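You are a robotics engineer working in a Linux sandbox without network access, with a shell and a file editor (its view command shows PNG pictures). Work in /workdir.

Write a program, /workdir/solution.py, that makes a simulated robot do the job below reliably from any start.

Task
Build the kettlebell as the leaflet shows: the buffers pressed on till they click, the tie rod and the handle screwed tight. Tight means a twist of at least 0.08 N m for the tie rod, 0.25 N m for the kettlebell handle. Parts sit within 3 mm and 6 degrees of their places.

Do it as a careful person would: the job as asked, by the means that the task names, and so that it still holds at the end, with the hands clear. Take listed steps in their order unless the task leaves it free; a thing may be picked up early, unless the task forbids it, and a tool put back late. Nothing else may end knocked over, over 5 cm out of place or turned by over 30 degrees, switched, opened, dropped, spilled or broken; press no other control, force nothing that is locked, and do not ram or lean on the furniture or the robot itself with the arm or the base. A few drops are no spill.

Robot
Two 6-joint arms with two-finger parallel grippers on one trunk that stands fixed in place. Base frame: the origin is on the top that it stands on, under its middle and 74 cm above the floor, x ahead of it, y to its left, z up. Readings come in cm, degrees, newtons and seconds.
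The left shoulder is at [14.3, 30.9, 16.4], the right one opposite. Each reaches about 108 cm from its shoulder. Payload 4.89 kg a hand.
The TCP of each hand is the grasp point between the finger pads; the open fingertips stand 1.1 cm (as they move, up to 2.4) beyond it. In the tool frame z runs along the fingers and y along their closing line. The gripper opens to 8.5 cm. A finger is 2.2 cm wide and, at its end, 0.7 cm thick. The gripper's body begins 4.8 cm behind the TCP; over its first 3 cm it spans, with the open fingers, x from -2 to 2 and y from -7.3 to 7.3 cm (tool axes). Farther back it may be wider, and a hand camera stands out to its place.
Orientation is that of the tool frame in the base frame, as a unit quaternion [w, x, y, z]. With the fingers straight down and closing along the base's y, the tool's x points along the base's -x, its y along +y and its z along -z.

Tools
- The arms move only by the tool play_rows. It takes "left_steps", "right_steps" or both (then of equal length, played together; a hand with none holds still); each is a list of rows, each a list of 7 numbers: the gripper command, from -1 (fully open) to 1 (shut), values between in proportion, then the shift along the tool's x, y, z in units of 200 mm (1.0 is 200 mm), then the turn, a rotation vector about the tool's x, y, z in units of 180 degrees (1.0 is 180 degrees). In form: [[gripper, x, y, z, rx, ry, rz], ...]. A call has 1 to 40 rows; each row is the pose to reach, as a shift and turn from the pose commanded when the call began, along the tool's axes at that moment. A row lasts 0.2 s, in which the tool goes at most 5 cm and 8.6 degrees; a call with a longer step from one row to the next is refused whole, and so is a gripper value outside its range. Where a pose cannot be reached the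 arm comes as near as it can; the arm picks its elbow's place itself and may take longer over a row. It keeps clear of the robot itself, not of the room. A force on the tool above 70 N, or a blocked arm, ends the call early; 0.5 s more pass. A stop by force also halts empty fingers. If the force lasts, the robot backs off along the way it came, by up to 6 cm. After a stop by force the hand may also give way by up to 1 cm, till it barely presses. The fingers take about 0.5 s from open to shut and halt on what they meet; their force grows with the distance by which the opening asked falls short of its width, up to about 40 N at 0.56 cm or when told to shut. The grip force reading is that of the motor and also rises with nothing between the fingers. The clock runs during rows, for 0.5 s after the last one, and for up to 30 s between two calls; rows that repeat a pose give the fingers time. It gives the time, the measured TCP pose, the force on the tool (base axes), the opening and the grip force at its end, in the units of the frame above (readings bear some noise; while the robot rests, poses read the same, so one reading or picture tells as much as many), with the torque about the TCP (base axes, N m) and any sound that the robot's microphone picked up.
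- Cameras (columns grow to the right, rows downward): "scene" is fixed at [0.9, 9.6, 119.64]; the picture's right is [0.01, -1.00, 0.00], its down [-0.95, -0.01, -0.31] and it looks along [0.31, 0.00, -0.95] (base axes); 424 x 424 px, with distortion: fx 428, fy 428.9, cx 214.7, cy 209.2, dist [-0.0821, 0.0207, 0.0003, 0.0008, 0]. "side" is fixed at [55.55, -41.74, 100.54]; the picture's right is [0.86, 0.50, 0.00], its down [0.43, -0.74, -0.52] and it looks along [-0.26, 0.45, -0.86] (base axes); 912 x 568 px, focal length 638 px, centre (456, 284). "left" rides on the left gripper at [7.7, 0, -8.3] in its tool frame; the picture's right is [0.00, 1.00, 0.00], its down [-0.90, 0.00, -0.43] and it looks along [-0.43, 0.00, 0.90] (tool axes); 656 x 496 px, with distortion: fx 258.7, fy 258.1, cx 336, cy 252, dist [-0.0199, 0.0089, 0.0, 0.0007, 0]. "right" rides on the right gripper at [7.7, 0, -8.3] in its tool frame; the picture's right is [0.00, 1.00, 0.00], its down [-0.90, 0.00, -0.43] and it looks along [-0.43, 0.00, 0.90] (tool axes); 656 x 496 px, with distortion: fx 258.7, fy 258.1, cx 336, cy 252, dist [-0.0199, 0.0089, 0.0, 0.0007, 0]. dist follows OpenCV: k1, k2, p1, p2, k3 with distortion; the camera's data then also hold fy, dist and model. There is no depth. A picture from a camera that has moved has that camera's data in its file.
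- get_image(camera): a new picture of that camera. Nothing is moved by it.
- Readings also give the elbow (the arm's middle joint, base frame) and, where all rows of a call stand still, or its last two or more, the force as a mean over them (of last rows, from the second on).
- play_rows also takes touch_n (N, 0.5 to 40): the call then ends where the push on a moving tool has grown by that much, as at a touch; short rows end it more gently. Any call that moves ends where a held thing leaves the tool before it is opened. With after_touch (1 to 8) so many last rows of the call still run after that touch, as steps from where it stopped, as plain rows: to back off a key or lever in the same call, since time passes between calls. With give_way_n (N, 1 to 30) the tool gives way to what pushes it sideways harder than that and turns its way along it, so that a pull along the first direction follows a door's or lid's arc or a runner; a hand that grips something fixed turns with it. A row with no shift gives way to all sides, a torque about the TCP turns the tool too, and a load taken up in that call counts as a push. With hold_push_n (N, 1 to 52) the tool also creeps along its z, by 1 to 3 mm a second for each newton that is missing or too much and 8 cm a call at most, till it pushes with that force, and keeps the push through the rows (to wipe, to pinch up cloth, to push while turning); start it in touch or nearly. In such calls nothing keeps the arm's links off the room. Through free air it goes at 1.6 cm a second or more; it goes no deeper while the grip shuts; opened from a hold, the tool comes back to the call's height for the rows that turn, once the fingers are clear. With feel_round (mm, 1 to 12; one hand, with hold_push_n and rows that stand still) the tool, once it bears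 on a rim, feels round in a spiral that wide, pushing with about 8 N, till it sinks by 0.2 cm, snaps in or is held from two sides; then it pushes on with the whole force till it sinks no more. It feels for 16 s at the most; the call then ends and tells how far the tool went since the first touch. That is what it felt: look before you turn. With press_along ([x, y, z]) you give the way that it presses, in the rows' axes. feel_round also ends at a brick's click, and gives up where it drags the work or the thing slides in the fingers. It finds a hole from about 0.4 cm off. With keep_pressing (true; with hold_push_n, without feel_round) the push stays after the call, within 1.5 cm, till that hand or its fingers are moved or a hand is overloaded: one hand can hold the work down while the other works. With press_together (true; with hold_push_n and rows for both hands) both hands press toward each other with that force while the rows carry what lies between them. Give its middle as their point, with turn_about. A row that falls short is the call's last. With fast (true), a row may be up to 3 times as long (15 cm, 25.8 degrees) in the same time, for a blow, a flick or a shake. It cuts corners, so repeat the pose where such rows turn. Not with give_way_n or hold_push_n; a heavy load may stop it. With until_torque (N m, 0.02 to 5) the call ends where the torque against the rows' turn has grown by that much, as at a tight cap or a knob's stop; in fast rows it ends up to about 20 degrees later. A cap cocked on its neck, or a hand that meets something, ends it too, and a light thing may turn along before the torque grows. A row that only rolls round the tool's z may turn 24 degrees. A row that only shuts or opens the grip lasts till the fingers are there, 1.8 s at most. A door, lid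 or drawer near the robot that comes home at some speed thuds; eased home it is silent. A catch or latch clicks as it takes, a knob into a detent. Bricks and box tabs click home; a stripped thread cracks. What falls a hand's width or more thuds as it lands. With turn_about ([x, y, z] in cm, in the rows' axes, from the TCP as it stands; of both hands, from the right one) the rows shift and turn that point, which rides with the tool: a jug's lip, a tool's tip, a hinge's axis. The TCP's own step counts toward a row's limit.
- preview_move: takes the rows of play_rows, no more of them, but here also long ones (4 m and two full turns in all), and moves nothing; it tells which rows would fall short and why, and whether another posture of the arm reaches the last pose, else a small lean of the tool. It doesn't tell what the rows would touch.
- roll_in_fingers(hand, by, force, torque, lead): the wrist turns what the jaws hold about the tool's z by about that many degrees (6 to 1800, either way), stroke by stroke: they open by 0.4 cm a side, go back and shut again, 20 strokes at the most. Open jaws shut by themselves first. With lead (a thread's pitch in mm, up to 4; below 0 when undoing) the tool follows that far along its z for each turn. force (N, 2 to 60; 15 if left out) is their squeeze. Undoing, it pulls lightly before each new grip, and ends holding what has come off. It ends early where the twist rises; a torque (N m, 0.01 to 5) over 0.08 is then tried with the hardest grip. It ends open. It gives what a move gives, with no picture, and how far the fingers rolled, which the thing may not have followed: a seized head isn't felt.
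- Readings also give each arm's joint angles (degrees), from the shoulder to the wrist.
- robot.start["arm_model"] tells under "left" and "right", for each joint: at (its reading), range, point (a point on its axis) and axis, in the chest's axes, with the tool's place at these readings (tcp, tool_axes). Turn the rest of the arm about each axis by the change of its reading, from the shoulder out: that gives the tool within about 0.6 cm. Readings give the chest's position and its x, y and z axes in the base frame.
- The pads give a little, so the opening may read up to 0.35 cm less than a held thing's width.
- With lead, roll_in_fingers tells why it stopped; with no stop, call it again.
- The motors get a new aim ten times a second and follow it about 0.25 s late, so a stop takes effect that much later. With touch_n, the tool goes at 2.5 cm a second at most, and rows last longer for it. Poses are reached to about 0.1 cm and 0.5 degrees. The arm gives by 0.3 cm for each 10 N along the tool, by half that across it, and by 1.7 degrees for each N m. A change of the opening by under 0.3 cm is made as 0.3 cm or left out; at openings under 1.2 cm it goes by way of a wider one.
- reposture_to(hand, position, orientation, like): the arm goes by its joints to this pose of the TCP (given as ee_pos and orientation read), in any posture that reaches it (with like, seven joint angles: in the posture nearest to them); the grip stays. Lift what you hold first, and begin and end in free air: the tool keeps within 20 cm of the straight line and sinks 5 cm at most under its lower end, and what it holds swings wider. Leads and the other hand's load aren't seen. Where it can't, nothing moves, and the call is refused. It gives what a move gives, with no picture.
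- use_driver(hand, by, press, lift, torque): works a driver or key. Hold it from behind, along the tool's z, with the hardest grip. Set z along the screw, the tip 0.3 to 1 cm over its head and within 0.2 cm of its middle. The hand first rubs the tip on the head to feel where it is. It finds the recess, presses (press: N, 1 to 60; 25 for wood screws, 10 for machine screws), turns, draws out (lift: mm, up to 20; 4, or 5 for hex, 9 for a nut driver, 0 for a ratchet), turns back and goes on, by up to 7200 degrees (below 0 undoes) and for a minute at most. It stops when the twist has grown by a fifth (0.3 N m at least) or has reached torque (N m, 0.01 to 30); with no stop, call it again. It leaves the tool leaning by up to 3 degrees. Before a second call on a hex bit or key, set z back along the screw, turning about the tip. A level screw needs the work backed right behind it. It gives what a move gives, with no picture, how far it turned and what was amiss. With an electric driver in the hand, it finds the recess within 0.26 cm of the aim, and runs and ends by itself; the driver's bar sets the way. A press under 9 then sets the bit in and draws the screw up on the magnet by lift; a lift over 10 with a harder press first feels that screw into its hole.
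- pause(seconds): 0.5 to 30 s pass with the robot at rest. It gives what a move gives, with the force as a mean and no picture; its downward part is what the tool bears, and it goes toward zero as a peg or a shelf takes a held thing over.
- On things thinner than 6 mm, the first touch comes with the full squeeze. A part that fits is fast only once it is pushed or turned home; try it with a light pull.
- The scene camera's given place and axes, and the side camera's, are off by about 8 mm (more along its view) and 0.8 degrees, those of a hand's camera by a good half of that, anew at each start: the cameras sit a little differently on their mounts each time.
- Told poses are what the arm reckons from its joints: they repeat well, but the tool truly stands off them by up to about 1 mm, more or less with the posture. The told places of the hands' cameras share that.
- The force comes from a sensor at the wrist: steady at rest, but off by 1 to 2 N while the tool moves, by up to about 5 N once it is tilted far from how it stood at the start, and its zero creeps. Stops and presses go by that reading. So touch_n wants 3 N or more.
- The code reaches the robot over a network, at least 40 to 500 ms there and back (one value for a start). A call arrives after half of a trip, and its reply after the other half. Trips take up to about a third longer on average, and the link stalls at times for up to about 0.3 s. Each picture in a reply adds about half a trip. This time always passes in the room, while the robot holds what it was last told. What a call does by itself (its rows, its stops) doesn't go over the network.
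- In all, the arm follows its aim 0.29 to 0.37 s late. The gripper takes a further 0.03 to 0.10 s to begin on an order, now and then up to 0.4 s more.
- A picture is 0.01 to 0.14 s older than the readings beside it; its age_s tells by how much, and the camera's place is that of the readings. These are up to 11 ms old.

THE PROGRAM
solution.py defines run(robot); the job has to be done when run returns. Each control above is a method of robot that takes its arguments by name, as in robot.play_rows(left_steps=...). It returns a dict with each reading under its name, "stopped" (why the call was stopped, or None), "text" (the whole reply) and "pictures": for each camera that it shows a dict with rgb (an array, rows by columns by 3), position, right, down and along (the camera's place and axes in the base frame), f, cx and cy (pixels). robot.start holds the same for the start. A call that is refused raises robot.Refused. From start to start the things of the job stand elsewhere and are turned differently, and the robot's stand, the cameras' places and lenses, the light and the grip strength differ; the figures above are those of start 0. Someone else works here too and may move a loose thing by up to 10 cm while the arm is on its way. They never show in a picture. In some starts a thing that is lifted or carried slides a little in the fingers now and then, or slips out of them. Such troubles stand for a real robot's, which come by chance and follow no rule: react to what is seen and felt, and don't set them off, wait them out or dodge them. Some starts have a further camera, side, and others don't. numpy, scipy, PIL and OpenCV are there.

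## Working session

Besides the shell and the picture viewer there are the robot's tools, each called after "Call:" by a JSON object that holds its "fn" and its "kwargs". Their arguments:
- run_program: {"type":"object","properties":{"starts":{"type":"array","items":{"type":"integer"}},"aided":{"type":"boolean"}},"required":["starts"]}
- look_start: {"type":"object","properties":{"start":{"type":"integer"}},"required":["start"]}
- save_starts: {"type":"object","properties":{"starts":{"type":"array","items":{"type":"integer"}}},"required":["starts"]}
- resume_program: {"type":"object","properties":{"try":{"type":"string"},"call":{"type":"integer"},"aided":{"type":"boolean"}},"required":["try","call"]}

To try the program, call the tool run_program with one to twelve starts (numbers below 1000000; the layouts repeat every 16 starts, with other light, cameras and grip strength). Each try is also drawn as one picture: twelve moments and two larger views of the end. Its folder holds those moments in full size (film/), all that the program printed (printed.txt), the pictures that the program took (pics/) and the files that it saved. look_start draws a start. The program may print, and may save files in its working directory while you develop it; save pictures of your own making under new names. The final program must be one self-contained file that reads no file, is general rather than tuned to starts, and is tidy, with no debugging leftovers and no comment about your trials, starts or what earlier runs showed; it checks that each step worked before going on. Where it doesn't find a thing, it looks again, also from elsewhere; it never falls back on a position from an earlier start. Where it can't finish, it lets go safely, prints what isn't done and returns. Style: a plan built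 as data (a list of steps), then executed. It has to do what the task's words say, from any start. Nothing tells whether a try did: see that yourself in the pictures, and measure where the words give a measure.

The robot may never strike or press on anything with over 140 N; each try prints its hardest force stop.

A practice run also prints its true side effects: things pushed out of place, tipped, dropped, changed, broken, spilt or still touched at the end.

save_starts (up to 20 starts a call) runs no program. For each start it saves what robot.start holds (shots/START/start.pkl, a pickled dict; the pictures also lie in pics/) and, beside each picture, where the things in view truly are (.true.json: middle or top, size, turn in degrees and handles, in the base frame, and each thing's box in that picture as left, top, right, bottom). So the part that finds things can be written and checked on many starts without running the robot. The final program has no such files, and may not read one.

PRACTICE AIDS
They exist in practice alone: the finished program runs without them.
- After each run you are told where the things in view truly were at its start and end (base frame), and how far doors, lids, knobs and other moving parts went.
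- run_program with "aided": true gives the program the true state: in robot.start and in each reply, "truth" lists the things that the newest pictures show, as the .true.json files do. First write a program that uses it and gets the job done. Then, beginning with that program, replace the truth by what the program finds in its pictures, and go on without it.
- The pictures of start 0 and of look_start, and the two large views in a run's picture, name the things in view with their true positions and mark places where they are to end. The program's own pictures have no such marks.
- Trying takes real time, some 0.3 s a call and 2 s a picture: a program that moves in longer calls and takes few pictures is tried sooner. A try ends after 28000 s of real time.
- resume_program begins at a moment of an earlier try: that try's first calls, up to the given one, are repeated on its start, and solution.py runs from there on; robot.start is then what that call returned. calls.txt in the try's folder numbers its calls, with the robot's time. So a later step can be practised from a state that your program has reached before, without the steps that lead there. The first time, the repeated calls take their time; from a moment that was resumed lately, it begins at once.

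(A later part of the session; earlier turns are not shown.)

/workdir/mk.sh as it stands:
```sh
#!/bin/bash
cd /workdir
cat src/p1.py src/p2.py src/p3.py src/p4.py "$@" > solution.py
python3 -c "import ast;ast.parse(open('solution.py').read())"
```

```bash
cd /workdir; sed -n 1,450p src/p4.py
```

```text
# ---------------------------------------------------------------- the job

@dataclass(frozen=True)
class Manner:
    """How a kind of part is handled; heights are those of the fingertips on the upright part."""
    count: int
    tip: float       # the height at which it is held
    width: float     # between the fingers
    play: float      # they open by this much more to take it,
    release: float   # and by this much more to leave it in the assembly
    seat: float      # the height of its foot in the assembly
    entry: float     # from this far over its seat on, it may touch
    hover: float     # it is held this far over its seat, and this far aside, to look at the seat
    aside: float
    across: tuple = ()   # the heights at which it is taken across when it lies
    faces: tuple = ()    # the heights of pairs of faces by which it can be taken when it lies


MANNERS = {
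    SHELL: Manner(1, 8.7, 4.39, 2.0, 1.6, 5.9, 3.6, 13.8, 9),
    CARRIER: Manner(1, 3.3, 2.6, 2.4, 1.4, 2.4, 2.2, 9.0, 8),
    HANDLE: Manner(1, 8.2, 2.55, 2.2, 2.4, 15.75, 1.5, 4.0, 0, faces=((-0.05, 3.0), (8.47, 11.03))),
    ROD: Manner(1, 11.0, 1.47, 2.5, 1.0, 2.1, 6.0, 11.0, 8, across=(10.5, 7.5, 4.5)),
    BUFFER: Manner(6, 0.27, 2.3, 2.2, 1.1, 9.3, 0.7, 5.5, 0, across=(0.7,), faces=((0, 1.14),)),
    WEIGHT: Manner(6, 5.4, 3.38, 2.2, 0.6, 2.4, 8.0, 10.6, 2, across=(4.8, 5.9, 1.0), faces=((0, 7.42),)),
}
TOPS = {CARRIER: joined(TUBE_TOP, *(moved(HOLE, seat) for seat in SEATS)), WEIGHT: WEIGHT_TOP,
        BUFFER: BUFFER_TOP, ROD: joined(ROD_TIP, barrel(0.75, 9, 12.3, 8)), SHELL: SHELL.outline}
TABLE = np.array([[-6, -60], [62, 68]])
CARRY_HEIGHT, BAR_OPENING = 11.0, 5.0
BLOCK = beads(*(((x, y, 1), (x, y, 4.2), 1.1) for x in (-1.3, 0, 1.3) for y in (-1.3, 0, 1.3)))
BUFFER_PUSH, ROD_TWIST, HANDLE_TWIST = 52, 0.14, 0.42
PITCH, LEAST_TURN = 0.15, 600
ATTEMPTS = 16

SURVEY = {"right": ((36, -8, 0), (36, -38, 0), (28, -22, 90), (18, -14, 0), (15, -4, -90), (18, 16, 60),
                    (28, 22, 120)),
          "left": ((36, 40, 0), (34, 38, 70), (32, 24, -90), (22, -4, 20), (32, 32, 140))}
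SECOND_LOOKS = ((34, -14), (16, 36), (42, 46), (14, -28), (10, 12), (44, -42), (44, 14))
GAUGING = ((120, 4, 21), (60, 6, 30), (0, 3, 21), (-60, 9, 24), (-100, 4, 21), (-30, -4, 28))


def lowest_corner(R, width):
    """The height of the fingertips' lowest corner over the TCP."""
    return min((R @ [x, 0, fingertip(width)])[2] for x in (-1.1, 1.1))


def pinch(width, yaw, tilt=0):
    """A tool pose whose pads are on the z axis and reach down to the origin."""
    R = downward(0 * Z, yaw, tilt).R
    pad = R @ [-0.5 * np.clip(tilt / 30, -1, 1), 0, fingertip(width) - 0.7]
    return Pose((-pad[0], -pad[1], -lowest_corner(R, width)), R)


def top_grip(kind, yaw, tilt=0):
    """The tool's pose on an upright part, in the part's frame."""
    return pinch(MANNERS[kind].width, yaw, tilt).raised(MANNERS[kind].tip)


@dataclass
class Grip:
    """The tool's pose in a loose part's frame; the straighter it is, the lower its rank."""
    thing: Thing
    pose: Pose
    width: float
    rank: int

    @property
    def tool(self):
        return self.thing.pose @ self.pose

    def opening(self, snug):
        return min(self.width + MANNERS[self.thing.kind].play / (1 + snug), FULL_OPENING)


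def grips_on(thing):
    kind, axis, tilts = thing.kind, thing.pose.R[:, 2], range(-45, 46, 15)
    manner = MANNERS[kind]
    if abs(axis[2]) > 0.7:
        footing = Pose() if axis[2] > 0 else kind.flip
        yaws = range(0, 360, 180 if kind is HANDLE else 15)
        poses = (footing @ top_grip(kind, yaw, tilt) for yaw in yaws for tilt in tilts)
        return [Grip(thing, pose, manner.width, round(180 - pose.lean)) for pose in poses]
    side, grips = unit(np.cross(Z, axis)), []
    holds = [(z, manner.width, 0) for z in manner.across]
    holds += [(np.mean(faces), np.ptp(faces), 90) for faces in manner.faces]
    for (z, width, yaw), half, tilt in itertools.product(holds, (0, 180), tilts):
        frame = Pose(thing.pose @ (z * Z), np.transpose([axis, side, np.cross(axis, side)]))
        reach = min(1.4, frame.p[2] - 0.3)
        pose = thing.pose.inverse() @ frame @ pinch(width, yaw + half, tilt).raised(-reach)
        rank = 150 + 10 * z + abs(tilt) if yaw else 180 - pose.lean + 100 * (z != manner.across[0])
        grips.append(Grip(thing, pose, width, round(rank)))
    return grips


def ready(thing):
    """Whether a held part can go on to the assembly as it is held."""
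    tool = thing.pose.inverse()
    if thing.kind is HANDLE:
        return tool.lean > 150 or tool.p[2] < 5
    if thing.kind is ROD:
        return tool.lean > 115 and tool.p[2] > 10
    return tool.lean > 172


def approach(pose, rise=CARRY_HEIGHT):
    """Tool poses on the way along its own axis, from this much higher to the pose."""
    way = unit(pose.R[:, 2] - Z * max(0, pose.R[2, 2] + 0.7) * 2)
    return [pose.shifted(share * way * rise / way[2]) for share in (1, 0.6, 0.3, 0)]


def gaze(point, yaw, tilt, roll, distance):
    """A tool pose from which the camera has a point in the clear part of its picture."""
    R = downward(point, yaw, tilt).R @ about(2, roll)
    return Pose(point - R @ [7.7 - 0.14 * distance, 0, distance - 8.3], R)


class Job:
    def __init__(self, robot):
        self.robot, self.arms = robot, Arms(robot)
        self.mover = Mover(self.arms, self.obstacles)
        self.mounts, self.gauged = {}, set()
        self.base = self.block = None
        self.loose, self.held, self.built = [], {}, []
        self.phantoms = []   # places where things were not as they had seemed
        self.misses = []     # tool poses at which a grip failed
        self.drops = []      # places where a part left the fingers
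        self.caution = 0.08  # how much surer than other finds a weight has to be that lies far from these
        self.screwed = {ROD: 0, HANDLE: 0}   # how far they have been turned

    # ------------------------------------------------------------ what is known

    def count(self, kind):
        return sum(part.kind is kind for part in self.built)

    def filled(self, kind, seat):
        return any(part.kind is kind and length((part.pose.p - seat)[:2]) < 1 for part in self.built)

    def over_base(self, thing):
        return length((thing.middle - self.base.p)[:2]) < BASE.radius

    def missing(self, kind):
        known = (*self.loose, *self.held.values(), *self.built)
        return MANNERS[kind].count - sum(thing.kind is kind for thing in known)

    def lost(self):
        return [kind for kind in MANNERS if self.missing(kind)]

    def obstacles(self, ignore=()):
        groups = [thing.balls for thing in self.loose if thing not in ignore]
        if self.base and BASE not in ignore:
            groups += [placed(balls, self.base) for balls in (BASE.body, *(part.balls for part in self.built))]
        if self.block and ROD not in ignore:
            groups.append(placed(BLOCK, self.block))
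        return np.vstack([NO_BALLS, *groups])

    def assembly(self):
        """The base with what has been built into it, as a kind of its own."""
        if self.count(SHELL):
            lift = MANNERS[SHELL].seat * Z
            return replace(SHELL, core=SHELL.core + lift, outline=moved(SHELL.outline, lift))
        if not self.count(CARRIER):
            return BASE
        tops = [moved(top, seat + MANNERS[kind].seat * Z) for seat in SEATS
                for kind, top in [(BUFFER, BUFFER_TOP) if self.filled(BUFFER, seat) else
                                  (WEIGHT, WEIGHT_TOP) if self.filled(WEIGHT, seat) else (CARRIER, HOLE)]]
        return replace(BASE, rests=((Pose(), 360),), core=girdle(7.3, 6, 0, 8)[:, :3],
                       outline=joined(BOWL, moved(TUBE_TOP, MANNERS[CARRIER].seat * Z), *tops))

    def on_assembly(self, view):
        """A view without what the assembly's own weights, the held part and loose parts hide."""
        weights = [placed(part.balls[:-1], self.base) for part in self.built if part.kind is WEIGHT]
        load = placed(self.mover.load[view.hand], view.tools[view.hand])
        return view.behind(np.vstack([load, self.obstacles([BASE]), *weights]))

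    def hold(self, hand, thing):
        self.held[hand], self.mover.load[hand] = thing, thing.balls

    def unhold(self, hand):
        self.mover.load[hand] = NO_BALLS
        return self.held.pop(hand)

    def tool_for(self, hand, pose):
        """The tool's pose that gives the held part this pose."""
        return pose @ self.held[hand].pose.inverse()

    def height(self, hand, seat):
        """How far the held part stands over its seat."""
        return (self.arms.pose(hand) @ self.held[hand].pose).p[2] - seat.p[2]

    # ------------------------------------------------------------ looking

    def look(self, hand):
        arms, picture = self.arms, self.robot.get_image(camera=hand)["pictures"][hand]
        tools = {each: arms.pose(each) for each in HANDS}
        axes = Rotation.from_matrix(np.transpose([picture[axis] for axis in ("right", "down", "along")]))
        self.mounts.setdefault(hand, tools[hand].inverse() @ Pose(picture["position"], axes.as_matrix()))
        robot = [self.mover.balls(each, arms.joints(each), max(arms.opening(each), 0.1))[0] for each in HANDS]
        return View(picture, hand, tools, self.mounts).behind(np.vstack([MAST, *robot]))

    def looks(self, hand, poses):
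        """Pictures from those of the poses that the hand can get to."""
        return [self.look(hand) for pose in poses if self.mover.enter([Way(hand, [pose], 0, None)])]

    def looks_at(self, point, height=28):
        """Pictures of a place from up to three sides."""
        views = []
        for side in (-120, 0, 120):
            way = self.mover.enter(
                self.mover.way(hand, [downward((*(point[:2] + shift * heading(yaw)[:2]), height), yaw)],
                               cost=abs(shift) / 3)
                for hand in HANDS if hand not in self.held
                for yaw in range(side - 40, side + 41, 20) for shift in (2, -8, -16))
            if way:
                views.append(self.look(way.hand))
        return views

    def find_base(self, views, low=TABLE[0], high=TABLE[1]):
        found = search(views, self.assembly(), low, high, 3)
        pose, sure = max(found, key=lambda each: each[1], default=(None, 0))
        if sure < 0.3:
            return False
        self.base = pose
        return True

    def gauge(self, hand):
        """Finds out how a camera truly sits, from pictures of the base."""
        side = 1 if hand == "right" else -1
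        for _ in range(3):
            views = self.looks(hand, [downward(self.base.p + ahead * heading(side * yaw) + z * Z, side * yaw)
                                      for yaw, ahead, z in GAUGING])
            if len(views) >= 4:
                mount, base, counts = calibrated(views, self.mounts[hand], BASE.outline, self.base)
                if np.all(counts[:, 1] > 0.65 * counts[:, 0]):
                    self.mounts[hand], self.base = mount, base
                    self.gauged.add(hand)
                    return
            self.find_base(self.looks_at(self.base.p, 36))
        raise Setback(f"the {hand} camera could not be gauged")

    def has_room(self, thing):
        """Whether a thing that was seen can truly be there."""
        cores, aloft = thing.balls * [1, 1, 1, 0], thing.middle[2] > 4
        solids = np.vstack([self.obstacles([BASE, ROD] if thing.kind is ROD else [BASE]),
                            *self.mover.fixed.values()])
        assembly = self.obstacles([ROD, *self.loose]) * [1, 1, 1, 0.5 if aloft else 1]
        return (ball_gaps(cores[None], np.vstack([solids, assembly]))[0] > 0
                and self.mover.room.gaps(cores[None]).min() > 0 and (aloft or not self.over_base(thing)))

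    def accept(self, views, kind, found, least):
        """Takes the surest of these finds for the missing parts of a kind."""
        def doubt(pose):
            middle = pose @ kind.middle
            failures = sum(length(middle - place) < 1.5 for place in self.phantoms)
            stray = all(length((middle - place)[:2]) > 15 for place in self.drops)
            return 0.1 * failures + self.caution * (stray and kind.shines(pose) and middle[2] < 2)

        scored = [(sure - doubt(pose), pose) for pose, sure in found]
        for pose in leading((each for each in scored if each[0] > least), None):
            if self.missing(kind) and self.has_room(Thing(kind, pose)):
                self.loose.append(Thing(kind, pose))
                ends_swapped(views, self.loose[-1])
                if kind is ROD and pose.lean < 10 and pose.p[2] < 1:
                    self.block = pose

    def scan(self, views, low=TABLE[0], high=TABLE[1], rests=slice(None)):
        """Finds missing parts on the table, between two corners."""
        for kind in self.lost():
            clear = [view.behind(self.obstacles([ROD])) for view in views]
            self.accept(clear, kind, search(clear, kind, low, high, 2 * self.missing(kind) + 3, rests), 0.41)

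    def claim_seats(self, views):
        """Counts a missing part as built in where it has fallen right into its seat."""
        kind = next((kind for kind in TOPS if self.count(kind) < MANNERS[kind].count), BUFFER)
        for place in () if kind is BUFFER else SEATS if kind is WEIGHT else [0 * Z]:
            seat = Pose(place + MANNERS[kind].seat * Z)
            if self.missing(kind) and not self.filled(kind, place):
                if fit(views, TOPS[kind], self.base @ seat, (0.1, 0.1, 0, 0, 0, 0), (2, 1.5))[1] > 0.5:
                    self.built.append(Thing(kind, seat))

    def scan_aloft(self, views, low, high):
        """Finds missing parts that have fallen on the assembly or on other things."""
        clear = [view.behind(self.obstacles([ROD]) * [1, 1, 1, 0.8]) for view in views]
        self.claim_seats(views)
        for pitches, kind in itertools.product(((0,), (90, 60, 30)), self.lost()):
            if self.missing(kind):
                self.accept(clear, kind, search_aloft(clear, kind, low, high, pitches, self.has_room), 0.57)

    def survey(self):
        """Looks over the whole table, from more and more places while parts are missing."""
        views, self.loose, self.mover.floor = [], [], Mover.HIGH_FLOOR
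        for hand in ("right", "left"):
            if hand not in self.held:
                self.arms.jaws(hand, FULL_OPENING)
                views += self.looks(hand, [downward((x, y, 36), yaw) for x, y, yaw in SURVEY[hand]])
            if hand not in self.gauged:
                if not self.base and not self.find_base(views):
                    raise Setback("the base was not seen")
                self.gauge(hand)
            corner = bench_corner(views)
            if corner is not None:
                self.mover.room = Room(corner, 0)
        self.find_base(views, self.base.p[:2] - 13, self.base.p[:2] + 13)
        self.scan(views, rests=slice(1))
        self.scan(views, rests=slice(1, None))
        for point in map(np.array, SECOND_LOOKS):
            if self.lost():
                self.scan(self.looks_at(point), point - 16, point + 16)
        if self.lost():
            self.caution = max(0, self.caution - 0.04)
        self.mover.floor = CARRY_HEIGHT - 1

    def look_round(self, point):
        """Looks anew round a place where something is amiss, and then everywhere if need be."""
        low, high = point[:2] - 14, point[:2] + 14
        views = self.looks_at(point)
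        if length((point - self.base.p)[:2]) < 10:
            self.find_base(views, low, high)
        self.loose = [thing for thing in self.loose if np.abs(thing.middle - point)[:2].max() > 13]
        self.scan(views, low, high)
        self.scan(views, low - 12, high + 12)
        if self.lost():
            self.scan_aloft(self.looks_at(self.base.p), self.base.p[:2] - 10, self.base.p[:2] + 10)
        if self.lost():
            self.survey()
            self.scan_aloft(views, low, high)

    def measure(self, view, thing, thorough):
        """Measures a loose part near where it was last seen; returns whether it is there."""
        turns = thing.kind is CARRIER or abs(thing.pose.R[2, 2]) < 0.7
        pose, sure = settle([view], thing.kind, thing.pose, (1, 1, 0, 0, 0, 8 * turns), thorough)
        if sure > 0.35:
            thing.pose = pose
        return sure > 0.35

    def refind(self, hand, grip):
        """Looks at a part from where the hand waits to take it."""
        thing, expected = grip.thing, grip.thing.middle
        view = self.look(hand).behind(self.obstacles([thing]))
        if not self.measure(view, thing, thorough=True):
            self.phantoms.append(expected)
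            self.misses.append(grip.tool)
            raise Setback(f"the {thing.kind.name} is not where it was", expected)
        if ends_swapped([view], thing):
            raise Setback(f"the {thing.kind.name} is the other way round")
        if length(thing.middle - expected) > 0.8:
            raise Setback(f"the {thing.kind.name} has moved a little")

    def inspect(self, hand, grip):
        """Looks at a part between the open fingers."""
        thing = grip.thing
        view = self.look(hand).behind(self.obstacles([thing]))
        seen = self.measure(view, thing, thorough=False)
        if seen and thing.kind is WEIGHT and thing.pose.lean < 10 and grip.rank < 10:
            if top_is_smooth(view, thing.pose):
                thing.pose = thing.pose @ WEIGHT.flip
                raise Setback("the weight stands on its pin")
        if ends_swapped([view], thing):
            raise Setback(f"the {thing.kind.name} is the other way round")

    def refind_base(self, view):
        turns = not self.count(SHELL)
        pose, sure = fit([view], self.assembly().outline, self.base, (0.3, 0.3, 0, 0, 0, 2 * turns))
        if sure < 0.35:
            raise Setback("the base is not where it was", self.base.p)
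        self.base = pose

    def measure_grip(self, hand, views, offset=0 * Z):
        """Measures how a part sits in the fingers; it can slide between the pads and pivot there."""
        thing, pads = self.held[hand], Pose(1.5 * Z)
        views = [view.bare() if thing.kind is ROD else view for view in views]  # it lies between the knuckles
        spin = 2 * (thing.kind in (CARRIER, HANDLE))
        near = (0.15, 0.05, 0.15, 0.5, 1.5, spin), (4, 3, 2, 1.5)
        far = (0.6, 0.05, 0.6, 0.5, 6, spin), (20, 14, 9, 6, 4, 3, 2, 1.5)

        def measured(slide, freedom, handicap):
            def grip(x):
                return nudged(pads.raised(slide), x) @ pads.inverse() @ thing.pose

            def trace(view, x):
                return view.trace(thing.kind.outline, view.tools[hand].shifted(offset) @ grip(x))

            x, counts = adjust(views, trace, *freedom)
            return support(counts) - handicap, grip(x)

        sure, pose = max((measured(0, near, 0), measured(0, far, 0.1), measured(0.8, far, 0.1),
                          *(measured(slide, near, 0.05) for slide in (0.4, 0.8, 1.2))),
                         key=lambda each: each[0])
        middle = self.arms.pose(hand) @ pose @ thing.kind.middle
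        if sure < 0.28 or thing.kind is BUFFER and not views[0].shows(red, middle):
            raise Setback(f"the {thing.kind.name} is not seen at the fingertips")
        self.hold(hand, Thing(thing.kind, pose))

    # ------------------------------------------------------------ taking and putting down

    def ways_to_take(self, things, snug, ignore=()):
        """The ways to grip one of these parts, in groups from the straightest on."""
        def way(hand, grip):
            if not any(np.less(grip.tool.gap(miss), (1.5, 25)).all() for miss in self.misses):
                return self.mover.way(hand, approach(grip.tool), grip.opening(snug), [grip.thing, *ignore],
                                      purpose=grip, snug=snug)

        grips = sorted((grip for thing in things for grip in grips_on(thing)), key=lambda grip: grip.rank)
        for _, group in itertools.groupby(grips, key=lambda grip: grip.rank):
            yield itertools.starmap(way, itertools.product(HANDS, group))

    def in_the_way(self, things):
        """The loose parts without which one of these could be taken."""
        for thing in things:
            others = [other for other in self.loose if other is not thing and other.kind is not ROD]
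            for other in sorted(others, key=lambda other: ball_gaps(other.balls[None], thing.balls)[0])[:3]:
                if any(map(any, self.ways_to_take([thing], True, [other]))):
                    yield other

    def pick(self, things):
        """Takes one of these parts; returns the hand, or None where none can be got at."""
        for snug in (False, True):
            for ways in map(best_of, self.ways_to_take(things, snug)):
                way = self.mover.enter(ways)
                if way:
                    self.take(way.hand, way.purpose, snug)
                    return way.hand
                self.misses += [way.purpose.tool for way in ways]
        return None

    def take(self, hand, grip, snug):
        arms, thing = self.arms, grip.thing
        arms.jaws(hand, grip.opening(snug))
        self.refind(hand, grip)
        above, *_, at = approach(grip.tool)
        arms.move(hand, above)
        if arms.line(hand, at, step=2, touch_n=5):
            self.misses.append(at)
            arms.line(hand, above)
            raise Setback(f"the fingers met something at the {thing.kind.name}", thing.middle)
        self.inspect(hand, grip)
        arms.jaws(hand, 0)
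        if abs(arms.opening(hand) - grip.width) > 0.55:
            self.misses.append(at)
            arms.jaws(hand, grip.opening(snug))
            arms.line(hand, above, step=2.5)
            raise Setback(f"the fingers missed the {thing.kind.name}", thing.middle)
        pose, held_at = arms.pose(hand).inverse() @ thing.pose, grip.pose.p * Z
        self.loose.remove(thing)
        self.hold(hand, Thing(thing.kind, pose.shifted((grip.pose.inverse() @ held_at - pose @ held_at) * Y)))
        arms.move(hand, above, step=2.5)

    def ways_to_shove(self, thing):
```

```bash
cd /workdir; sed -n 451,900p src/p4.py; cat dev/hook.py
```

```text
        """The ways for shut fingers to push a part on the table to where it has more room."""
        others, balls = self.obstacles([thing]), thing.balls
        for ahead in heading(np.arange(0, 360, 15)):
            room = ball_gaps(np.array([balls + [*far * ahead, 0] for far in (0, 2, 4, 6)]), others)
            if room.min() < min(room[0], 0) - 0.3 or length((thing.middle + 6 * ahead - self.base.p)[:2]) < 9:
                continue
            behind = np.max((thing.middle - balls[:, :3]) @ ahead + balls[:, 3]) + 1.3
            place = (thing.middle - behind * ahead) * [1, 1, 0] + 0.3 * Z
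            for yaw, tilt, far in itertools.product(range(0, 360, 30), range(-45, 46, 15), (3.5, 6.5)):
                start = pinch(0, bearing(ahead) + yaw, tilt).shifted(place)
                end = start.shifted(far * ahead)
                poses = [*approach(start), start.toward(end, 0.5), *approach(end)[::-1]]
                for hand in HANDS:
                    yield self.mover.way(hand, poses, 0.1, [thing], purpose=thing, snug=True,
                                         cost=abs(tilt) / 30 - far - min(room[-1], 3))

    def shove(self, things):
        """Pushes one of these hemmed-in parts out into the open, if that can be done."""
        way = next(filter(None, (self.mover.enter(self.ways_to_shove(thing)) for thing in things)), None)
        if way:
            arms, hand = self.arms, way.hand
            arms.jaws(hand, 0)
            if not arms.line(hand, way.poses[3], step=2, touch_n=5):
                arms.line(hand, way.poses[5], step=0.5, touch_n=15, free=False)
            arms.move(hand, approach(arms.aim[hand])[0], step=2.5)
            arms.jaws(hand, FULL_OPENING)
            self.look_round(way.purpose.middle)
        return way

    def free_spots(self, kind, near, wanted):
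        """Some places on the table with room for a part, each with a cost. The best are roomy, near and
        in the middle of the table; a part that was in the way of wanted ones goes well away."""
        spots = table_grid((14, -54), (48, 52), 4).reshape(-1, 3)
        size = {WEIGHT: 4.5, ROD: 8}.get(kind, kind.radius)
        room = ball_gaps(np.c_[spots + 3 * Z, np.full(len(spots), size)][:, None], self.obstacles())
        cost = length((spots - near)[:, :2]) / 15 - room.clip(max=5)
        cost += (24 - spots[:, 0]).clip(0) + (np.abs(spots[:, 1]) - 35).clip(0) / 3
        for place in (*self.phantoms, *(thing.middle for thing in wanted), *[near] * bool(wanted)):
            cost += (12 + size - length((spots - place)[:, :2])).clip(0)
        chosen = []
        for k in np.argsort(cost):
            if room[k] > 0 and all(length(spots[k] - spot) > 7 for spot, _ in chosen):
                chosen.append((spots[k], cost[k]))
        return chosen[:10]

    def awkwardness(self, thing):
        """Up to 2 for a part that could not be taken straight where it is."""
        groups = itertools.islice(self.ways_to_take([thing], False), 2)
        return next((k for k, ways in enumerate(groups) if any(map(self.mover.can_clear, filter(None, ways)))), 2)

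    def ways_to_put(self, hand, rest, opening, wanted):
        """The ways to bring the held part to this rest on the table, or the tie rod into its block."""
        kind, grip = self.held[hand].kind, self.held[hand].pose.inverse()
        level = 0 if abs(grip.R[2, 1]) > 0.7 else -bearing(grip.R[:, 1])
        to_block = kind is ROD and rest.lean < 10
        spots = [(self.block.p, 0)] if to_block else self.free_spots(kind, self.arms.pose(hand).p, wanted)
        centred = rest.shifted(-(rest @ kind.middle) * [1, 1, 0])
        for (spot, cost), yaw, roll in itertools.product(spots, range(0, 360, 30), (0, 180)):
            part = upright(spot, yaw) @ centred @ upright(0 * Z, level + roll)
            tool = part @ grip
            drop = max(0, 0.2 - tool.p[2] - lowest_corner(tool.R, self.arms.opening(hand)))
            tool = tool.raised(drop)
            way = self.mover.way(hand, [tool.raised(CARRY_HEIGHT), tool, *approach(tool)[::-1]], opening,
                                 cost=cost / 2, purpose=Thing(kind, part))
            if way and drop < (1.3 if kind is BUFFER else 0.8):
                yield replace(way, merit=way.merit - 5 * self.awkwardness(way.purpose))

    def put_down(self, hand, wanted=()):
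        """Sets the held part down, upright if that can be done; the tie rod is rather laid down."""
        arms, kind = self.arms, self.held[hand].kind
        opening = min(arms.opening(hand) + MANNERS[kind].play, FULL_OPENING)
        rests = [rest for rest, _ in kind.rests][::-1 if kind is ROD else 1]
        rests += [kind.flip] if self.held[hand].pose.lean < 45 else []
        ways = (self.mover.enter(self.ways_to_put(hand, rest, opening, wanted)) for rest in rests)
        way = next(filter(None, ways), None)
        if way is None:
            raise Setback(f"there is no place to put the {kind.name} down")
        tool = way.poses[1]
        if arms.line(hand, tool.raised(6 if kind is ROD else 2), step=2, touch_n=8):
            self.phantoms.append(way.purpose.middle)
            raise Setback(f"there is no room for the {kind.name}", way.purpose.middle)
        arms.line(hand, tool.raised(-0.15), step=0.3, touch_n=4, free=False)
        arms.jaws(hand, opening)
        self.unhold(hand)
        self.loose.append(way.purpose)
        arms.move(hand, way.poses[-1], step=2.5)

    def fetch(self, kind):
        """Returns a hand that holds such a part. What has to be taken askew, or is in the way,
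        is first set down at a better place."""
        for _ in range(8):
            for hand, held in list(self.held.items()):
                if held.kind is kind and ready(held):
                    return hand
                self.put_down(hand, [thing for thing in self.loose if thing.kind is kind is not held.kind])
            things = [thing for thing in self.loose if thing.kind is kind]
            things = list(filter(self.over_base, things)) or things
            if not things:
                raise Setback(f"no {kind.name} is in sight", [self.base.p, *self.drops][-1])
            if not (self.pick(things) or self.pick(list(self.in_the_way(things))) or self.shove(things)):
                self.misses.clear()
                raise Setback(f"the {kind.name} is out of reach", things[0].middle)
        raise Setback(f"the {kind.name} cannot be taken from above")

    # ------------------------------------------------------------ building in

    def bring(self, kind, foot, yaws, mark=None):
        """Fetches a part and holds it over its seat, with the fingers at one of these yaws on the
        base. A mark is the outline round the seat that the part has to meet. Returns hand and seat."""
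        manner, hand = MANNERS[kind], self.fetch(kind)
        grip = self.held[hand].pose.inverse()
        spin = 0 if kind is CARRIER else bearing(grip.R[:, 1])

        def way_in(yaw):
            tool = self.base @ upright(foot, yaw - spin) @ grip
            above = tool.raised(manner.hover)
            poses = [above.shifted(manner.aside * np.cross(tool.R[:, 1], Z)), above, tool]
            return self.mover.way(hand, poses, manner.width + manner.release, [BASE], purpose=yaw - spin)

        way = self.mover.enter(map(way_in, yaws))
        if way is None:
            raise NoWay(f"the seat of the {kind.name} is out of reach")
        view = self.look(hand)
        self.refind_base(self.on_assembly(view))
        base = self.base
        if mark:
            pose, sure = fit([self.on_assembly(view)], mark, base, (0.1, 0.1, 0, 0, 0, 0), (3, 2, 1.5))
            base = pose if sure > 0.3 and pose.gap(base)[0] < 0.3 else base
        self.measure_grip(hand, [view])
        seat = base @ upright(foot, way.purpose)
        self.arms.move(hand, self.tool_for(hand, seat.raised(manner.hover)))
        return hand, seat

    def feel_round(self, hand, force):
        down = (-Z @ self.arms.aim[hand].R).tolist()
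        self.arms.play(hand, [self.arms.aim[hand]] * 2, hold_push_n=force, feel_round=4, press_along=down)

    def lower(self, hand, seat, force, tolerance):
        """Lowers the held part till it rests on its seat, feeling round where it catches."""
        arms, kind = self.arms, self.held[hand].kind
        entry = seat.raised(MANNERS[kind].entry + 0.6)
        arms.move(hand, self.tool_for(hand, entry), step=2, touch_n=8)
        for _ in range(3):
            self.measure_grip(hand, [self.look(hand)])
            arms.move(hand, self.tool_for(hand, entry))
            touched = arms.line(hand, self.tool_for(hand, seat.raised(-0.8)), step=0.4, touch_n=force, free=False)
            if touched and self.height(hand, seat) > tolerance:
                self.feel_round(hand, force + 4)
            if touched and abs(self.height(hand, seat)) <= tolerance:
                return
            arms.move(hand, self.tool_for(hand, entry), step=2)
        raise Setback(f"the {kind.name} does not go into its seat")

    def let_go(self, hand, foot, yaw=0):
        """Leaves the held part in the assembly."""
        kind = self.held[hand].kind
        self.arms.jaws(hand, MANNERS[kind].width + MANNERS[kind].release)
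        self.unhold(hand)
        self.built.append(Thing(kind, upright(foot, yaw)))

    def insert(self, kind, foot, yaws, force, tolerance, mark=None):
        if not self.filled(kind, foot):
            hand, seat = self.bring(kind, foot, yaws, mark)
            self.lower(hand, seat, force, tolerance)
            self.let_go(hand, foot)
            self.arms.move(hand, approach(self.arms.aim[hand], 7)[0], step=2.5)

    def insert_carrier(self):
        self.insert(CARRIER, MANNERS[CARRIER].seat * Z, range(0, 360, 60), 6, 0.35)

    def insert_weight(self, k):
        lift = MANNERS[WEIGHT].seat * Z
        holes = joined(*(moved(HOLE, seat) for seat in SEATS if not self.filled(WEIGHT, seat)), TUBE_TOP)
        self.insert(WEIGHT, SEATS[k] + lift, (60 * k, 60 * k + 180), 6, 0.45, moved(holes, lift))

    def insert_rod(self):
        tube = moved(TUBE_TOP, MANNERS[CARRIER].seat * Z)
        self.insert(ROD, MANNERS[ROD].seat * Z, range(0, 360, 30), 5, 0.5, tube)

    def close_shell(self):
        self.insert(SHELL, MANNERS[SHELL].seat * Z, range(0, 360, 30), 10, 0.35)

    def push_on(self, buffer):
        """Pushes on a buffer with shut fingers, harder and harder till it clicks."""
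        arms, place = self.arms, self.base @ buffer.pose.p + (1.2 + fingertip(0)) * Z
        tops = [downward(place, self.base.yaw + yaw) for yaw in range(0, 360, 30)]
        way = self.mover.enter(self.mover.way(hand, [top.raised(6), top], 0.1, [BASE])
                               for hand in HANDS for top in tops)
        if way is None:
            raise NoWay("a buffer is out of reach")
        hand, (above, top) = way.hand, way.poses
        arms.jaws(hand, 0)
        arms.move(hand, top.raised(1.5))
        arms.line(hand, top.raised(-0.5), step=0.2, touch_n=4, free=False)
        start, resting, clicks = arms.aim[hand], arms.force(hand)[2], arms.clicks
        for depth in np.arange(0.7, 3.6, 0.3):
            if arms.clicks > clicks or arms.force(hand)[2] - resting > BUFFER_PUSH:
                break
            arms.line(hand, start.raised(-depth), step=0.3, free=False)
        arms.move(hand, above, step=2.5)

    def press_buffer(self, k):
        pin = moved(WEIGHT_TOP, SEATS[k] + MANNERS[WEIGHT].seat * Z)
        self.insert(BUFFER, SEATS[k] + MANNERS[BUFFER].seat * Z, (60 * k, 60 * k + 180), 4, 0.42, pin)
        newest_first = [part for part in self.built[::-1] if part.kind is BUFFER]
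        for buffer in newest_first:
            if self.arms.clicks <= k:
                self.push_on(buffer)
        if self.arms.clicks <= k:
            self.built.remove(newest_first[0])
            raise Setback("the buffer did not click", self.base.p)

    def screw_rod(self):
        arms, rod = self.arms, self.built[-1]
        opening = MANNERS[ROD].width + MANNERS[ROD].play

        def way_to(hand, yaw):
            tool = self.base @ rod.pose @ top_grip(ROD, yaw)
            way = self.mover.way(hand, [tool.raised(7), tool], opening, [BASE])
            return way and replace(way, merit=way.merit - abs(joints_for(hand, tool)[5]) / 60)

        way = self.mover.enter(way_to(hand, yaw) for hand in HANDS for yaw in range(0, 360, 30))
        if way is None:
            raise NoWay("the tie rod is out of reach")
        hand = way.hand
        arms.jaws(hand, opening)
        arms.move(hand, way.poses[1], step=2, touch_n=5)
        for _ in range(6):
            angle, tight = arms.roll(hand, by=1080, force=15, torque=ROD_TWIST, lead=10 * PITCH)
            self.screwed[ROD] += angle
            if tight:
                break
        arms.jaws(hand, opening)
        arms.rise(hand, 7)
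        self.check_screwed(ROD, tight)

    def check_screwed(self, kind, tight):
        if not tight:
            raise Stuck(f"the {kind.name} does not get tight")
        if self.screwed[kind] < LEAST_TURN:
            raise Stuck(f"the {kind.name} jams on its thread")

    def meeting(self, giver, x, y, z, yaw, end):
        """The giver's way to a place where the other hand can take the handle's top bar, or None."""
        mover, boss, bar = self.mover, self.held[giver].pose.inverse(), top_grip(HANDLE, end)
        offer = Pose((x, y, z), about(2, yaw + 180 * (giver == "right")) @ about(0, 45))
        ways = [mover.way(hand, approach(offer @ grip, 7), BAR_OPENING, purpose=grip)
                for hand, grip in ((giver, boss), (OTHER[giver], bar))]
        if not all(ways):
            return None
        giving, taking = (mover.balls(way.hand, joints_for(way.hand, way.poses[-1]), BAR_OPENING) for way in ways)
        if ball_gaps(giving, taking[0])[0] < 1:
            return None
        return mover.way(giver, [offer @ boss], cost=z / 10 - sum(way.merit for way in ways), purpose=ways)

    def hand_over(self, giver):
        """Passes the handle, held by its boss, to the other hand, which takes its top bar."""
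        arms, mover, taker = self.arms, self.mover, OTHER[giver]
        places = itertools.product((28, 38), range(-30, 31, 12), (14, 24), (-30, 0, 30), (0, 180))
        arms.jaws(taker, BAR_OPENING)
        for way in best_of(self.meeting(giver, *place) for place in places):
            giving, taking = way.purpose
            if mover.enter([way]) and mover.enter([taking], past=True):
                break
        else:
            raise NoWay("the hands cannot meet")
        self.measure_grip(giver, [self.look(giver), self.look(taker)])
        above, *_, at = approach(arms.pose(giver) @ self.held[giver].pose @ taking.purpose, 7)
        arms.move(taker, above)
        arms.move(taker, at, step=2, touch_n=5)
        arms.jaws(taker, 0)
        if abs(arms.opening(taker) - MANNERS[HANDLE].width) > 0.45:
            raise Setback("the fingers missed the handle's bar")
        arms.jaws(giver, BAR_OPENING)
        self.unhold(giver)
        self.hold(taker, Thing(HANDLE, taking.purpose.inverse()))
        arms.move(giver, giving.poses[0], step=2.5)
        return taker

    def watch(self, hand, point, facing):
        """Pictures of a point under the other hand, from both sides of a direction."""
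        mover, views = self.mover, []
        for side in (-1, 1):
            ways = (mover.way(hand, [gaze(point, facing + side * swing, tilt, roll, 25)])
                    for swing in (25, 45) for tilt in (-50, -40) for roll in (0, 90, 180, 270))
            if mover.enter(ways, past=True):
                views.append(self.look(hand))
        if not views:
            raise Setback("the handle cannot be watched")
        return views

    def swing(self, hand, angle, step, **options):
        """Turns the tool about the tie rod, following the thread."""
        start = Pose(self.base.p).inverse() @ self.arms.aim[hand]
        angles = np.linspace(0, angle, math.ceil(abs(angle) / step) + 1)[1:]
        poses = [upright(self.base.p + PITCH * each / 360 * Z, each) @ start for each in angles]
        return self.arms.play(hand, poses, free=False, **options)

    def begin_stroke(self, hand, grip, yaws, height):
        """Goes over the handle's seat, at one of these yaws; returns that seat and the turn that is free."""
        def stroke(yaw, angle):
            seat = upright(self.base.p + MANNERS[HANDLE].seat * Z, yaw)
            poses = [seat.raised(height), *(seat @ upright(0 * Z, share * angle) for share in (0, 0.5, 1))]
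            return self.mover.way(hand, [pose @ grip for pose in poses], BAR_OPENING, [BASE], cost=angle / 10,
                                  purpose=(seat, angle))

        way = self.mover.enter(itertools.starmap(stroke, itertools.product(yaws, (-175, -145, -100, -60))))
        if way is None:
            raise NoWay("the seat of the handle is out of reach")
        return way.purpose

    def start_handle(self):
        arms, manner = self.arms, MANNERS[HANDLE]
        hand = self.fetch(HANDLE)
        if self.held[hand].pose.lean < 150:
            hand = self.hand_over(hand)
        facing = bearing(self.base.p - SHOULDER * MIRROR[OTHER[hand]])
        yaws = facing + np.array([70, 90, 110, 250, 270, 290])
        seat, angle = self.begin_stroke(hand, self.held[hand].pose.inverse(), yaws, manner.hover)
        self.refind_base(self.on_assembly(self.look(hand)))
        seat = upright(self.base.p + manner.seat * Z, seat.yaw)
        arms.move(hand, self.tool_for(hand, seat.raised(manner.hover)))
        views = self.watch(OTHER[hand], self.base.p + 21 * Z, facing)
        seen, _ = fit(views, self.assembly().outline, self.base, (0.2, 0.2, 0.1, 0, 0, 0))
        self.measure_grip(hand, views, seen.p - self.base.p)
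        arms.move(hand, self.tool_for(hand, seat.raised(manner.entry + 0.5)))
        arms.line(hand, self.tool_for(hand, seat), step=0.25, touch_n=5, free=False)
        if self.height(hand, seat) > 0.95:
            self.feel_round(hand, 8)
        if self.height(hand, seat) > 0.95:
            arms.rise(hand, 3)
            raise Setback("the handle does not find the thread")
        self.swing(hand, angle, 6, hold_push_n=5)
        self.let_go(hand, manner.seat * Z, arms.pose(hand).yaw - self.base.yaw)
        arms.rise(hand, 7)

    def twist_handle(self, hand):
        """One stroke from above the handle; returns whether it has come tight."""
        arms, manner, handle = self.arms, MANNERS[HANDLE], self.built[-1]
        grip, yaw = top_grip(HANDLE, 0).raised(0.3), (self.base @ handle.pose).yaw
        seat, angle = self.begin_stroke(hand, grip, (yaw, yaw + 180), 7)
        arms.move(hand, seat @ grip, step=2, touch_n=8)
        resting = arms.torque(hand)[2]
        arms.jaws(hand, 0)
        if abs(arms.opening(hand) - manner.width) > 0.45:
            raise Setback("the fingers missed the handle's bar")
        if self.swing(hand, angle, 6, until_torque=0.25):
            for _ in range(12):
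                if arms.torque(hand)[2] - resting > HANDLE_TWIST:
                    break
                self.swing(hand, -3, 1.5)
        tight = arms.torque(hand)[2] - resting > HANDLE_TWIST
        self.screwed[HANDLE] += wrap((seat @ grip).yaw - arms.pose(hand).yaw - 90) + 90
        arms.jaws(hand, manner.width + manner.release)
        handle.pose = upright(handle.pose.p, arms.pose(hand).yaw - self.base.yaw)
        arms.rise(hand, 7)
        return tight

    def tighten_handle(self):
        hand = min(HANDS, key=lambda hand: length((self.arms.pose(hand).p - self.base.p)[:2]))
        self.check_screwed(HANDLE, any(self.twist_handle(hand) for _ in range(24)))

    # ------------------------------------------------------------ when things go wrong

    def back_out(self):
        """Brings the hands back into the open; returns where a part was lost, if one was."""
        arms, place = self.arms, None
        for hand in HANDS:
            if hand in self.held and arms.opening(hand) < 0.8:
                self.unhold(hand)
                place = arms.pose(hand).p
                self.drops.append(place)
            if hand not in self.held and arms.grip[hand] == 1:
                arms.jaws(hand, min(arms.opening(hand) + 1.5, FULL_OPENING))
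            if self.mover.slack(hand, arms.joints(hand))[0, -2:].min() < 0:
                arms.line(hand, approach(arms.aim[hand], 8)[0], step=2.5)
        return place

    def recover(self, setback):
        """Clears the hands and, if something is amiss at a place, looks there."""
        lost_at = self.back_out()
        place = setback.place if lost_at is None else lost_at
        for hand in HANDS if isinstance(setback, NoWay) else ():
            self.mover.stand_off(hand)
        for hand, thing in list(self.held.items()):
            if thing.kind not in (ROD, HANDLE):
                self.put_down(hand)
        if place is not None:
            self.look_round(place)

    def attempt(self, action, *arguments):
        setback = None
        for _ in range(ATTEMPTS):
            try:
                if setback:
                    self.recover(setback)
                return action(self, *arguments)
            except (Setback, self.robot.Refused) as caught:
                setback = caught if isinstance(caught, Setback) else Setback(caught)
                print("Trying again:", caught)
        raise Stuck(str(setback))

    def withdraw(self):
        """Puts down what is still held, and takes the hands up and away."""
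        self.back_out()
        for hand in HANDS:
            if hand in self.held:
                self.put_down(hand)
            here = self.arms.pose(hand)
            if here.p[2] < 40:
                self.mover.enter([Way(hand, [here.raised(rise)], rise, None) for rise in (12, 6)], past=True)


PLAN = [
    ("find the parts", Job.survey),
    ("put the carrier into the base", Job.insert_carrier),
    *[(f"put weight {k + 1} into the carrier", Job.insert_weight, k) for k in range(6)],
    *[(f"press buffer {k + 1} on its weight", Job.press_buffer, k) for k in range(6)],
    ("stand the tie rod in the carrier", Job.insert_rod),
    ("screw the tie rod tight", Job.screw_rod),
    ("put on the top shell", Job.close_shell),
    ("start the handle on the thread", Job.start_handle),
    ("screw the handle tight", Job.tighten_handle),
    ("take the hands clear", Job.withdraw),
]


def run(robot):
    job, steps = Job(robot), list(PLAN)
    try:
        while steps:
            job.attempt(*steps[0][1:])
            steps.pop(0)
        print("The kettlebell is built.")
    except Stuck as reason:
        print(f"Stopped: {reason}. Not done: " + "; ".join(name for name, *_ in steps))
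        with contextlib.suppress(Stuck):
            job.attempt(Job.withdraw)


# ---- DEV HOOK
import pickle, traceback, time, os
np.set_printoptions(precision=2, suppress=True, linewidth=220)
_LOG = open("log.txt", "w", buffering=1)
_S = {"n": 0, "v": 0, "job": None, "depth": 0}
def _log(*a): print("  " * _S["depth"], *a, file=_LOG, sep="")
def _f(x):
    if isinstance(x, Pose): return f"<{x.p} yaw {x.yaw:.1f} lean {x.lean:.1f}>"
    if isinstance(x, Thing): return f"{x.kind.name}{_f(x.pose)}"
    if isinstance(x, Kind): return x.name
    if isinstance(x, Grip): return f"{_f(x.thing)} rank {x.rank}"
    if isinstance(x, View): return x.name
    if isinstance(x, (list, tuple)): return "[" + ", ".join(map(_f, x[:6])) + "]"
    if isinstance(x, float): return f"{x:.2f}"
    if isinstance(x, Way): return f"way {x.hand} {_f(x.poses[0])} m{x.merit:.1f}"
    if callable(x): return "f"
    if isinstance(x, np.ndarray) and x.size > 14: return "arr"
    return str(x).replace("\n", "")
class _Robot:
    def __init__(s, r): s.r, s.start, s.Refused = r, r.start, r.Refused
    def __getattr__(s, name):
        def call(**k):
            _S["n"] += 1
            r = getattr(s.r, name)(**k)
            if name == "get_image":
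                _S["pic"] = r["pictures"][k["camera"]]; _S["truth"] = r.get("truth"); return r
            if name == "preview_move":
                if "fall short" in r["text"]: _log(f"#{_S['n']} PREVIEW ", r["text"][:200])
                return r
            h = k.get("hand") or ("left" if "left_steps" in k else "right")
            w, *xyz = r[h + "_orientation"]; P = Pose(r[h + "_ee_pos"], Rotation.from_quat([*xyz, w]).as_matrix())
            o = {a: b for a, b in k.items() if not a.endswith(("_steps", "along"))}
            heard = [l for l in r["text"].splitlines() if l.startswith("heard")]
            _log(f"#{_S['n']} t{r['t']:.0f} {h[0].upper()} {len(k.get(h + '_steps', []))}r {o or ''} {P.p} y{wrap(P.yaw - 180):.1f} l{180 - P.lean:.1f} w{r[h + '_width']} F{np.array(r[h + '_force']).round(1)} T{np.array(r[h + '_torque'])} {(r['stopped'] or '')[:70]} {heard or ''}")
            if name != "play_rows" or "feel_round" in k: _log("   TEXT ", " | ".join(l for l in r["text"].splitlines() if not l.startswith(("left_", "right_", "chest", "t:")))[:400])
            return r
        return call
_settle = settle
def settle(views, kind, guess, *a):
    q = _S.get("quiet"); _S["quiet"] = True; r = _settle(views, kind, guess, *a); _S["quiet"] = q
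    if not q: _log(f"settle {(r[0].p - guess.p)} {r[1]:.2f}")
    return r
def _wrap(owner, name, after=None):
    f = getattr(owner, name) if owner else globals()[name]
    def g(*a, **k):
        _log(f"> {name} " + " ".join(map(_f, a[1 if owner else 2:])))
        _S["depth"] += 1; t = time.process_time()
        try:
            r = f(*a, **k)
            extra = after(*a) if after else ""
            if r is not None or extra or time.process_time() - t > 3: _log(f"= {_f(r) if r is not None else ''} {extra} ({time.process_time() - t:.1f}s)")
            return r
        except Exception as e:
            _log(f"! {type(e).__name__} {e}"); raise
        finally: _S["depth"] -= 1
    if owner: setattr(owner, name, g)
    else: globals()[name] = g
_look = Job.look
def _plain(job):
    P = lambda p: None if p is None else (p.p, p.R)
    return dict(base=P(job.base), block=P(job.block), room=(job.mover.room.corner, job.mover.room.doubt), floor=job.mover.floor,
                loose=[(t.kind.name, P(t.pose)) for t in job.loose], built=[(t.kind.name, P(t.pose)) for t in job.built],
                held={h: (t.kind.name, P(t.pose)) for h, t in job.held.items()}, mounts={h: P(m) for h, m in job.mounts.items()})
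def _look2(self, hand):
    v = _look(self, hand); _S["v"] += 1; v.name = f"v{_S['v']}"
    _log(f"#{_S['n']} LOOK {v.name} {hand}")
    read = {k: x for k, x in self.arms.reading.items() if k != "pictures"}
    pickle.dump(dict(pic=_S["pic"], hand=hand, read=read, state=_plain(self), truth=_S["truth"], call=_S["n"]), open(v.name + ".pkl", "wb"))
    return v
Job.look = _look2
_adjust = adjust
def adjust(views, trace, spread, spans):
    x, c = _adjust(views, trace, spread, spans)
    if not _S.get("quiet"): _log(f"adjust x{x} sup {support(c):.2f} n{c.sum(0)}")
    return x, c
_search = search
def search(views, kind, *a, **k):
    _S["quiet"] = True; r = _search(views, kind, *a, **k); _S["quiet"] = False
    _log(f"search {kind.name} ", " ".join(f"{p.p[:2].round(1)}{s:.2f}" for p, s in r if s > 0.2)); return r
_aloft = search_aloft
def search_aloft(views, kind, *a, **k):
    _S["quiet"] = True; r = _aloft(views, kind, *a, **k); _S["quiet"] = False
    _log(f"aloft {kind.name} ", " ".join(f"{(p @ kind.middle).round(1)}l{p.lean:.0f}:{s:.2f}" for p, s in r if s > 0.25)); return r
for _n, _a in dict(scan_aloft=lambda j, *a: "missing " + _f(j.lost()), survey=None, gauge=lambda j, *a: _f(j.base), scan=lambda j, *a: "missing " + _f([k for k in MANNERS if j.missing(k)]), look_round=None,
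                   refind=lambda j, v, g, *a: _f(g.thing), inspect=None, refind_base=lambda j, *a: _f(j.base), measure_grip=lambda j, h, *a: _f(j.held[h]),
                   take=None, shove=None, put_down=None, bring=None, lower=lambda j, h, s, *a: f"height {j.height(h, s):.2f}", let_go=None, push_on=None, hand_over=None,
                   watch=None, recover=None, withdraw=None, looks_at=None, **globals().get("_MORE", {})).items():
    if hasattr(Job, _n): _wrap(Job, _n, _a)
_travel = Mover.travel
def _travel2(self, hand, target, then=(), past=False):
    try: _travel(self, hand, target, then, past)
    except NoWay as e:
        _log(f"NoWay {hand} {_f(target)} {e}"); raise
Mover.travel = _travel2
_attempt = Job.attempt
def _attempt2(self, action, *a):
    _log(f"===== {action.__name__} {a if len(str(a)) < 9 else ''} call {_S['n']}")
    pickle.dump((_plain(self), self.arms.grip), open(f"state{_S['n']}.pkl", "wb"))
    return _attempt(self, action, *a)
Job.attempt = _attempt2
_run = run
def run(robot):
    t = time.process_time()
    try: _run(_Robot(robot))
    except Exception:
        _log(traceback.format_exc()); print("CRASH", traceback.format_exc()[-700:])
    print(f"calls {_S['n']} cpu {time.process_time() - t:.0f}")
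```

```bash
cd /workdir; cp -r src dev/src_v2; ./mk.sh dev/hook.py
```

```text
(no output)
```

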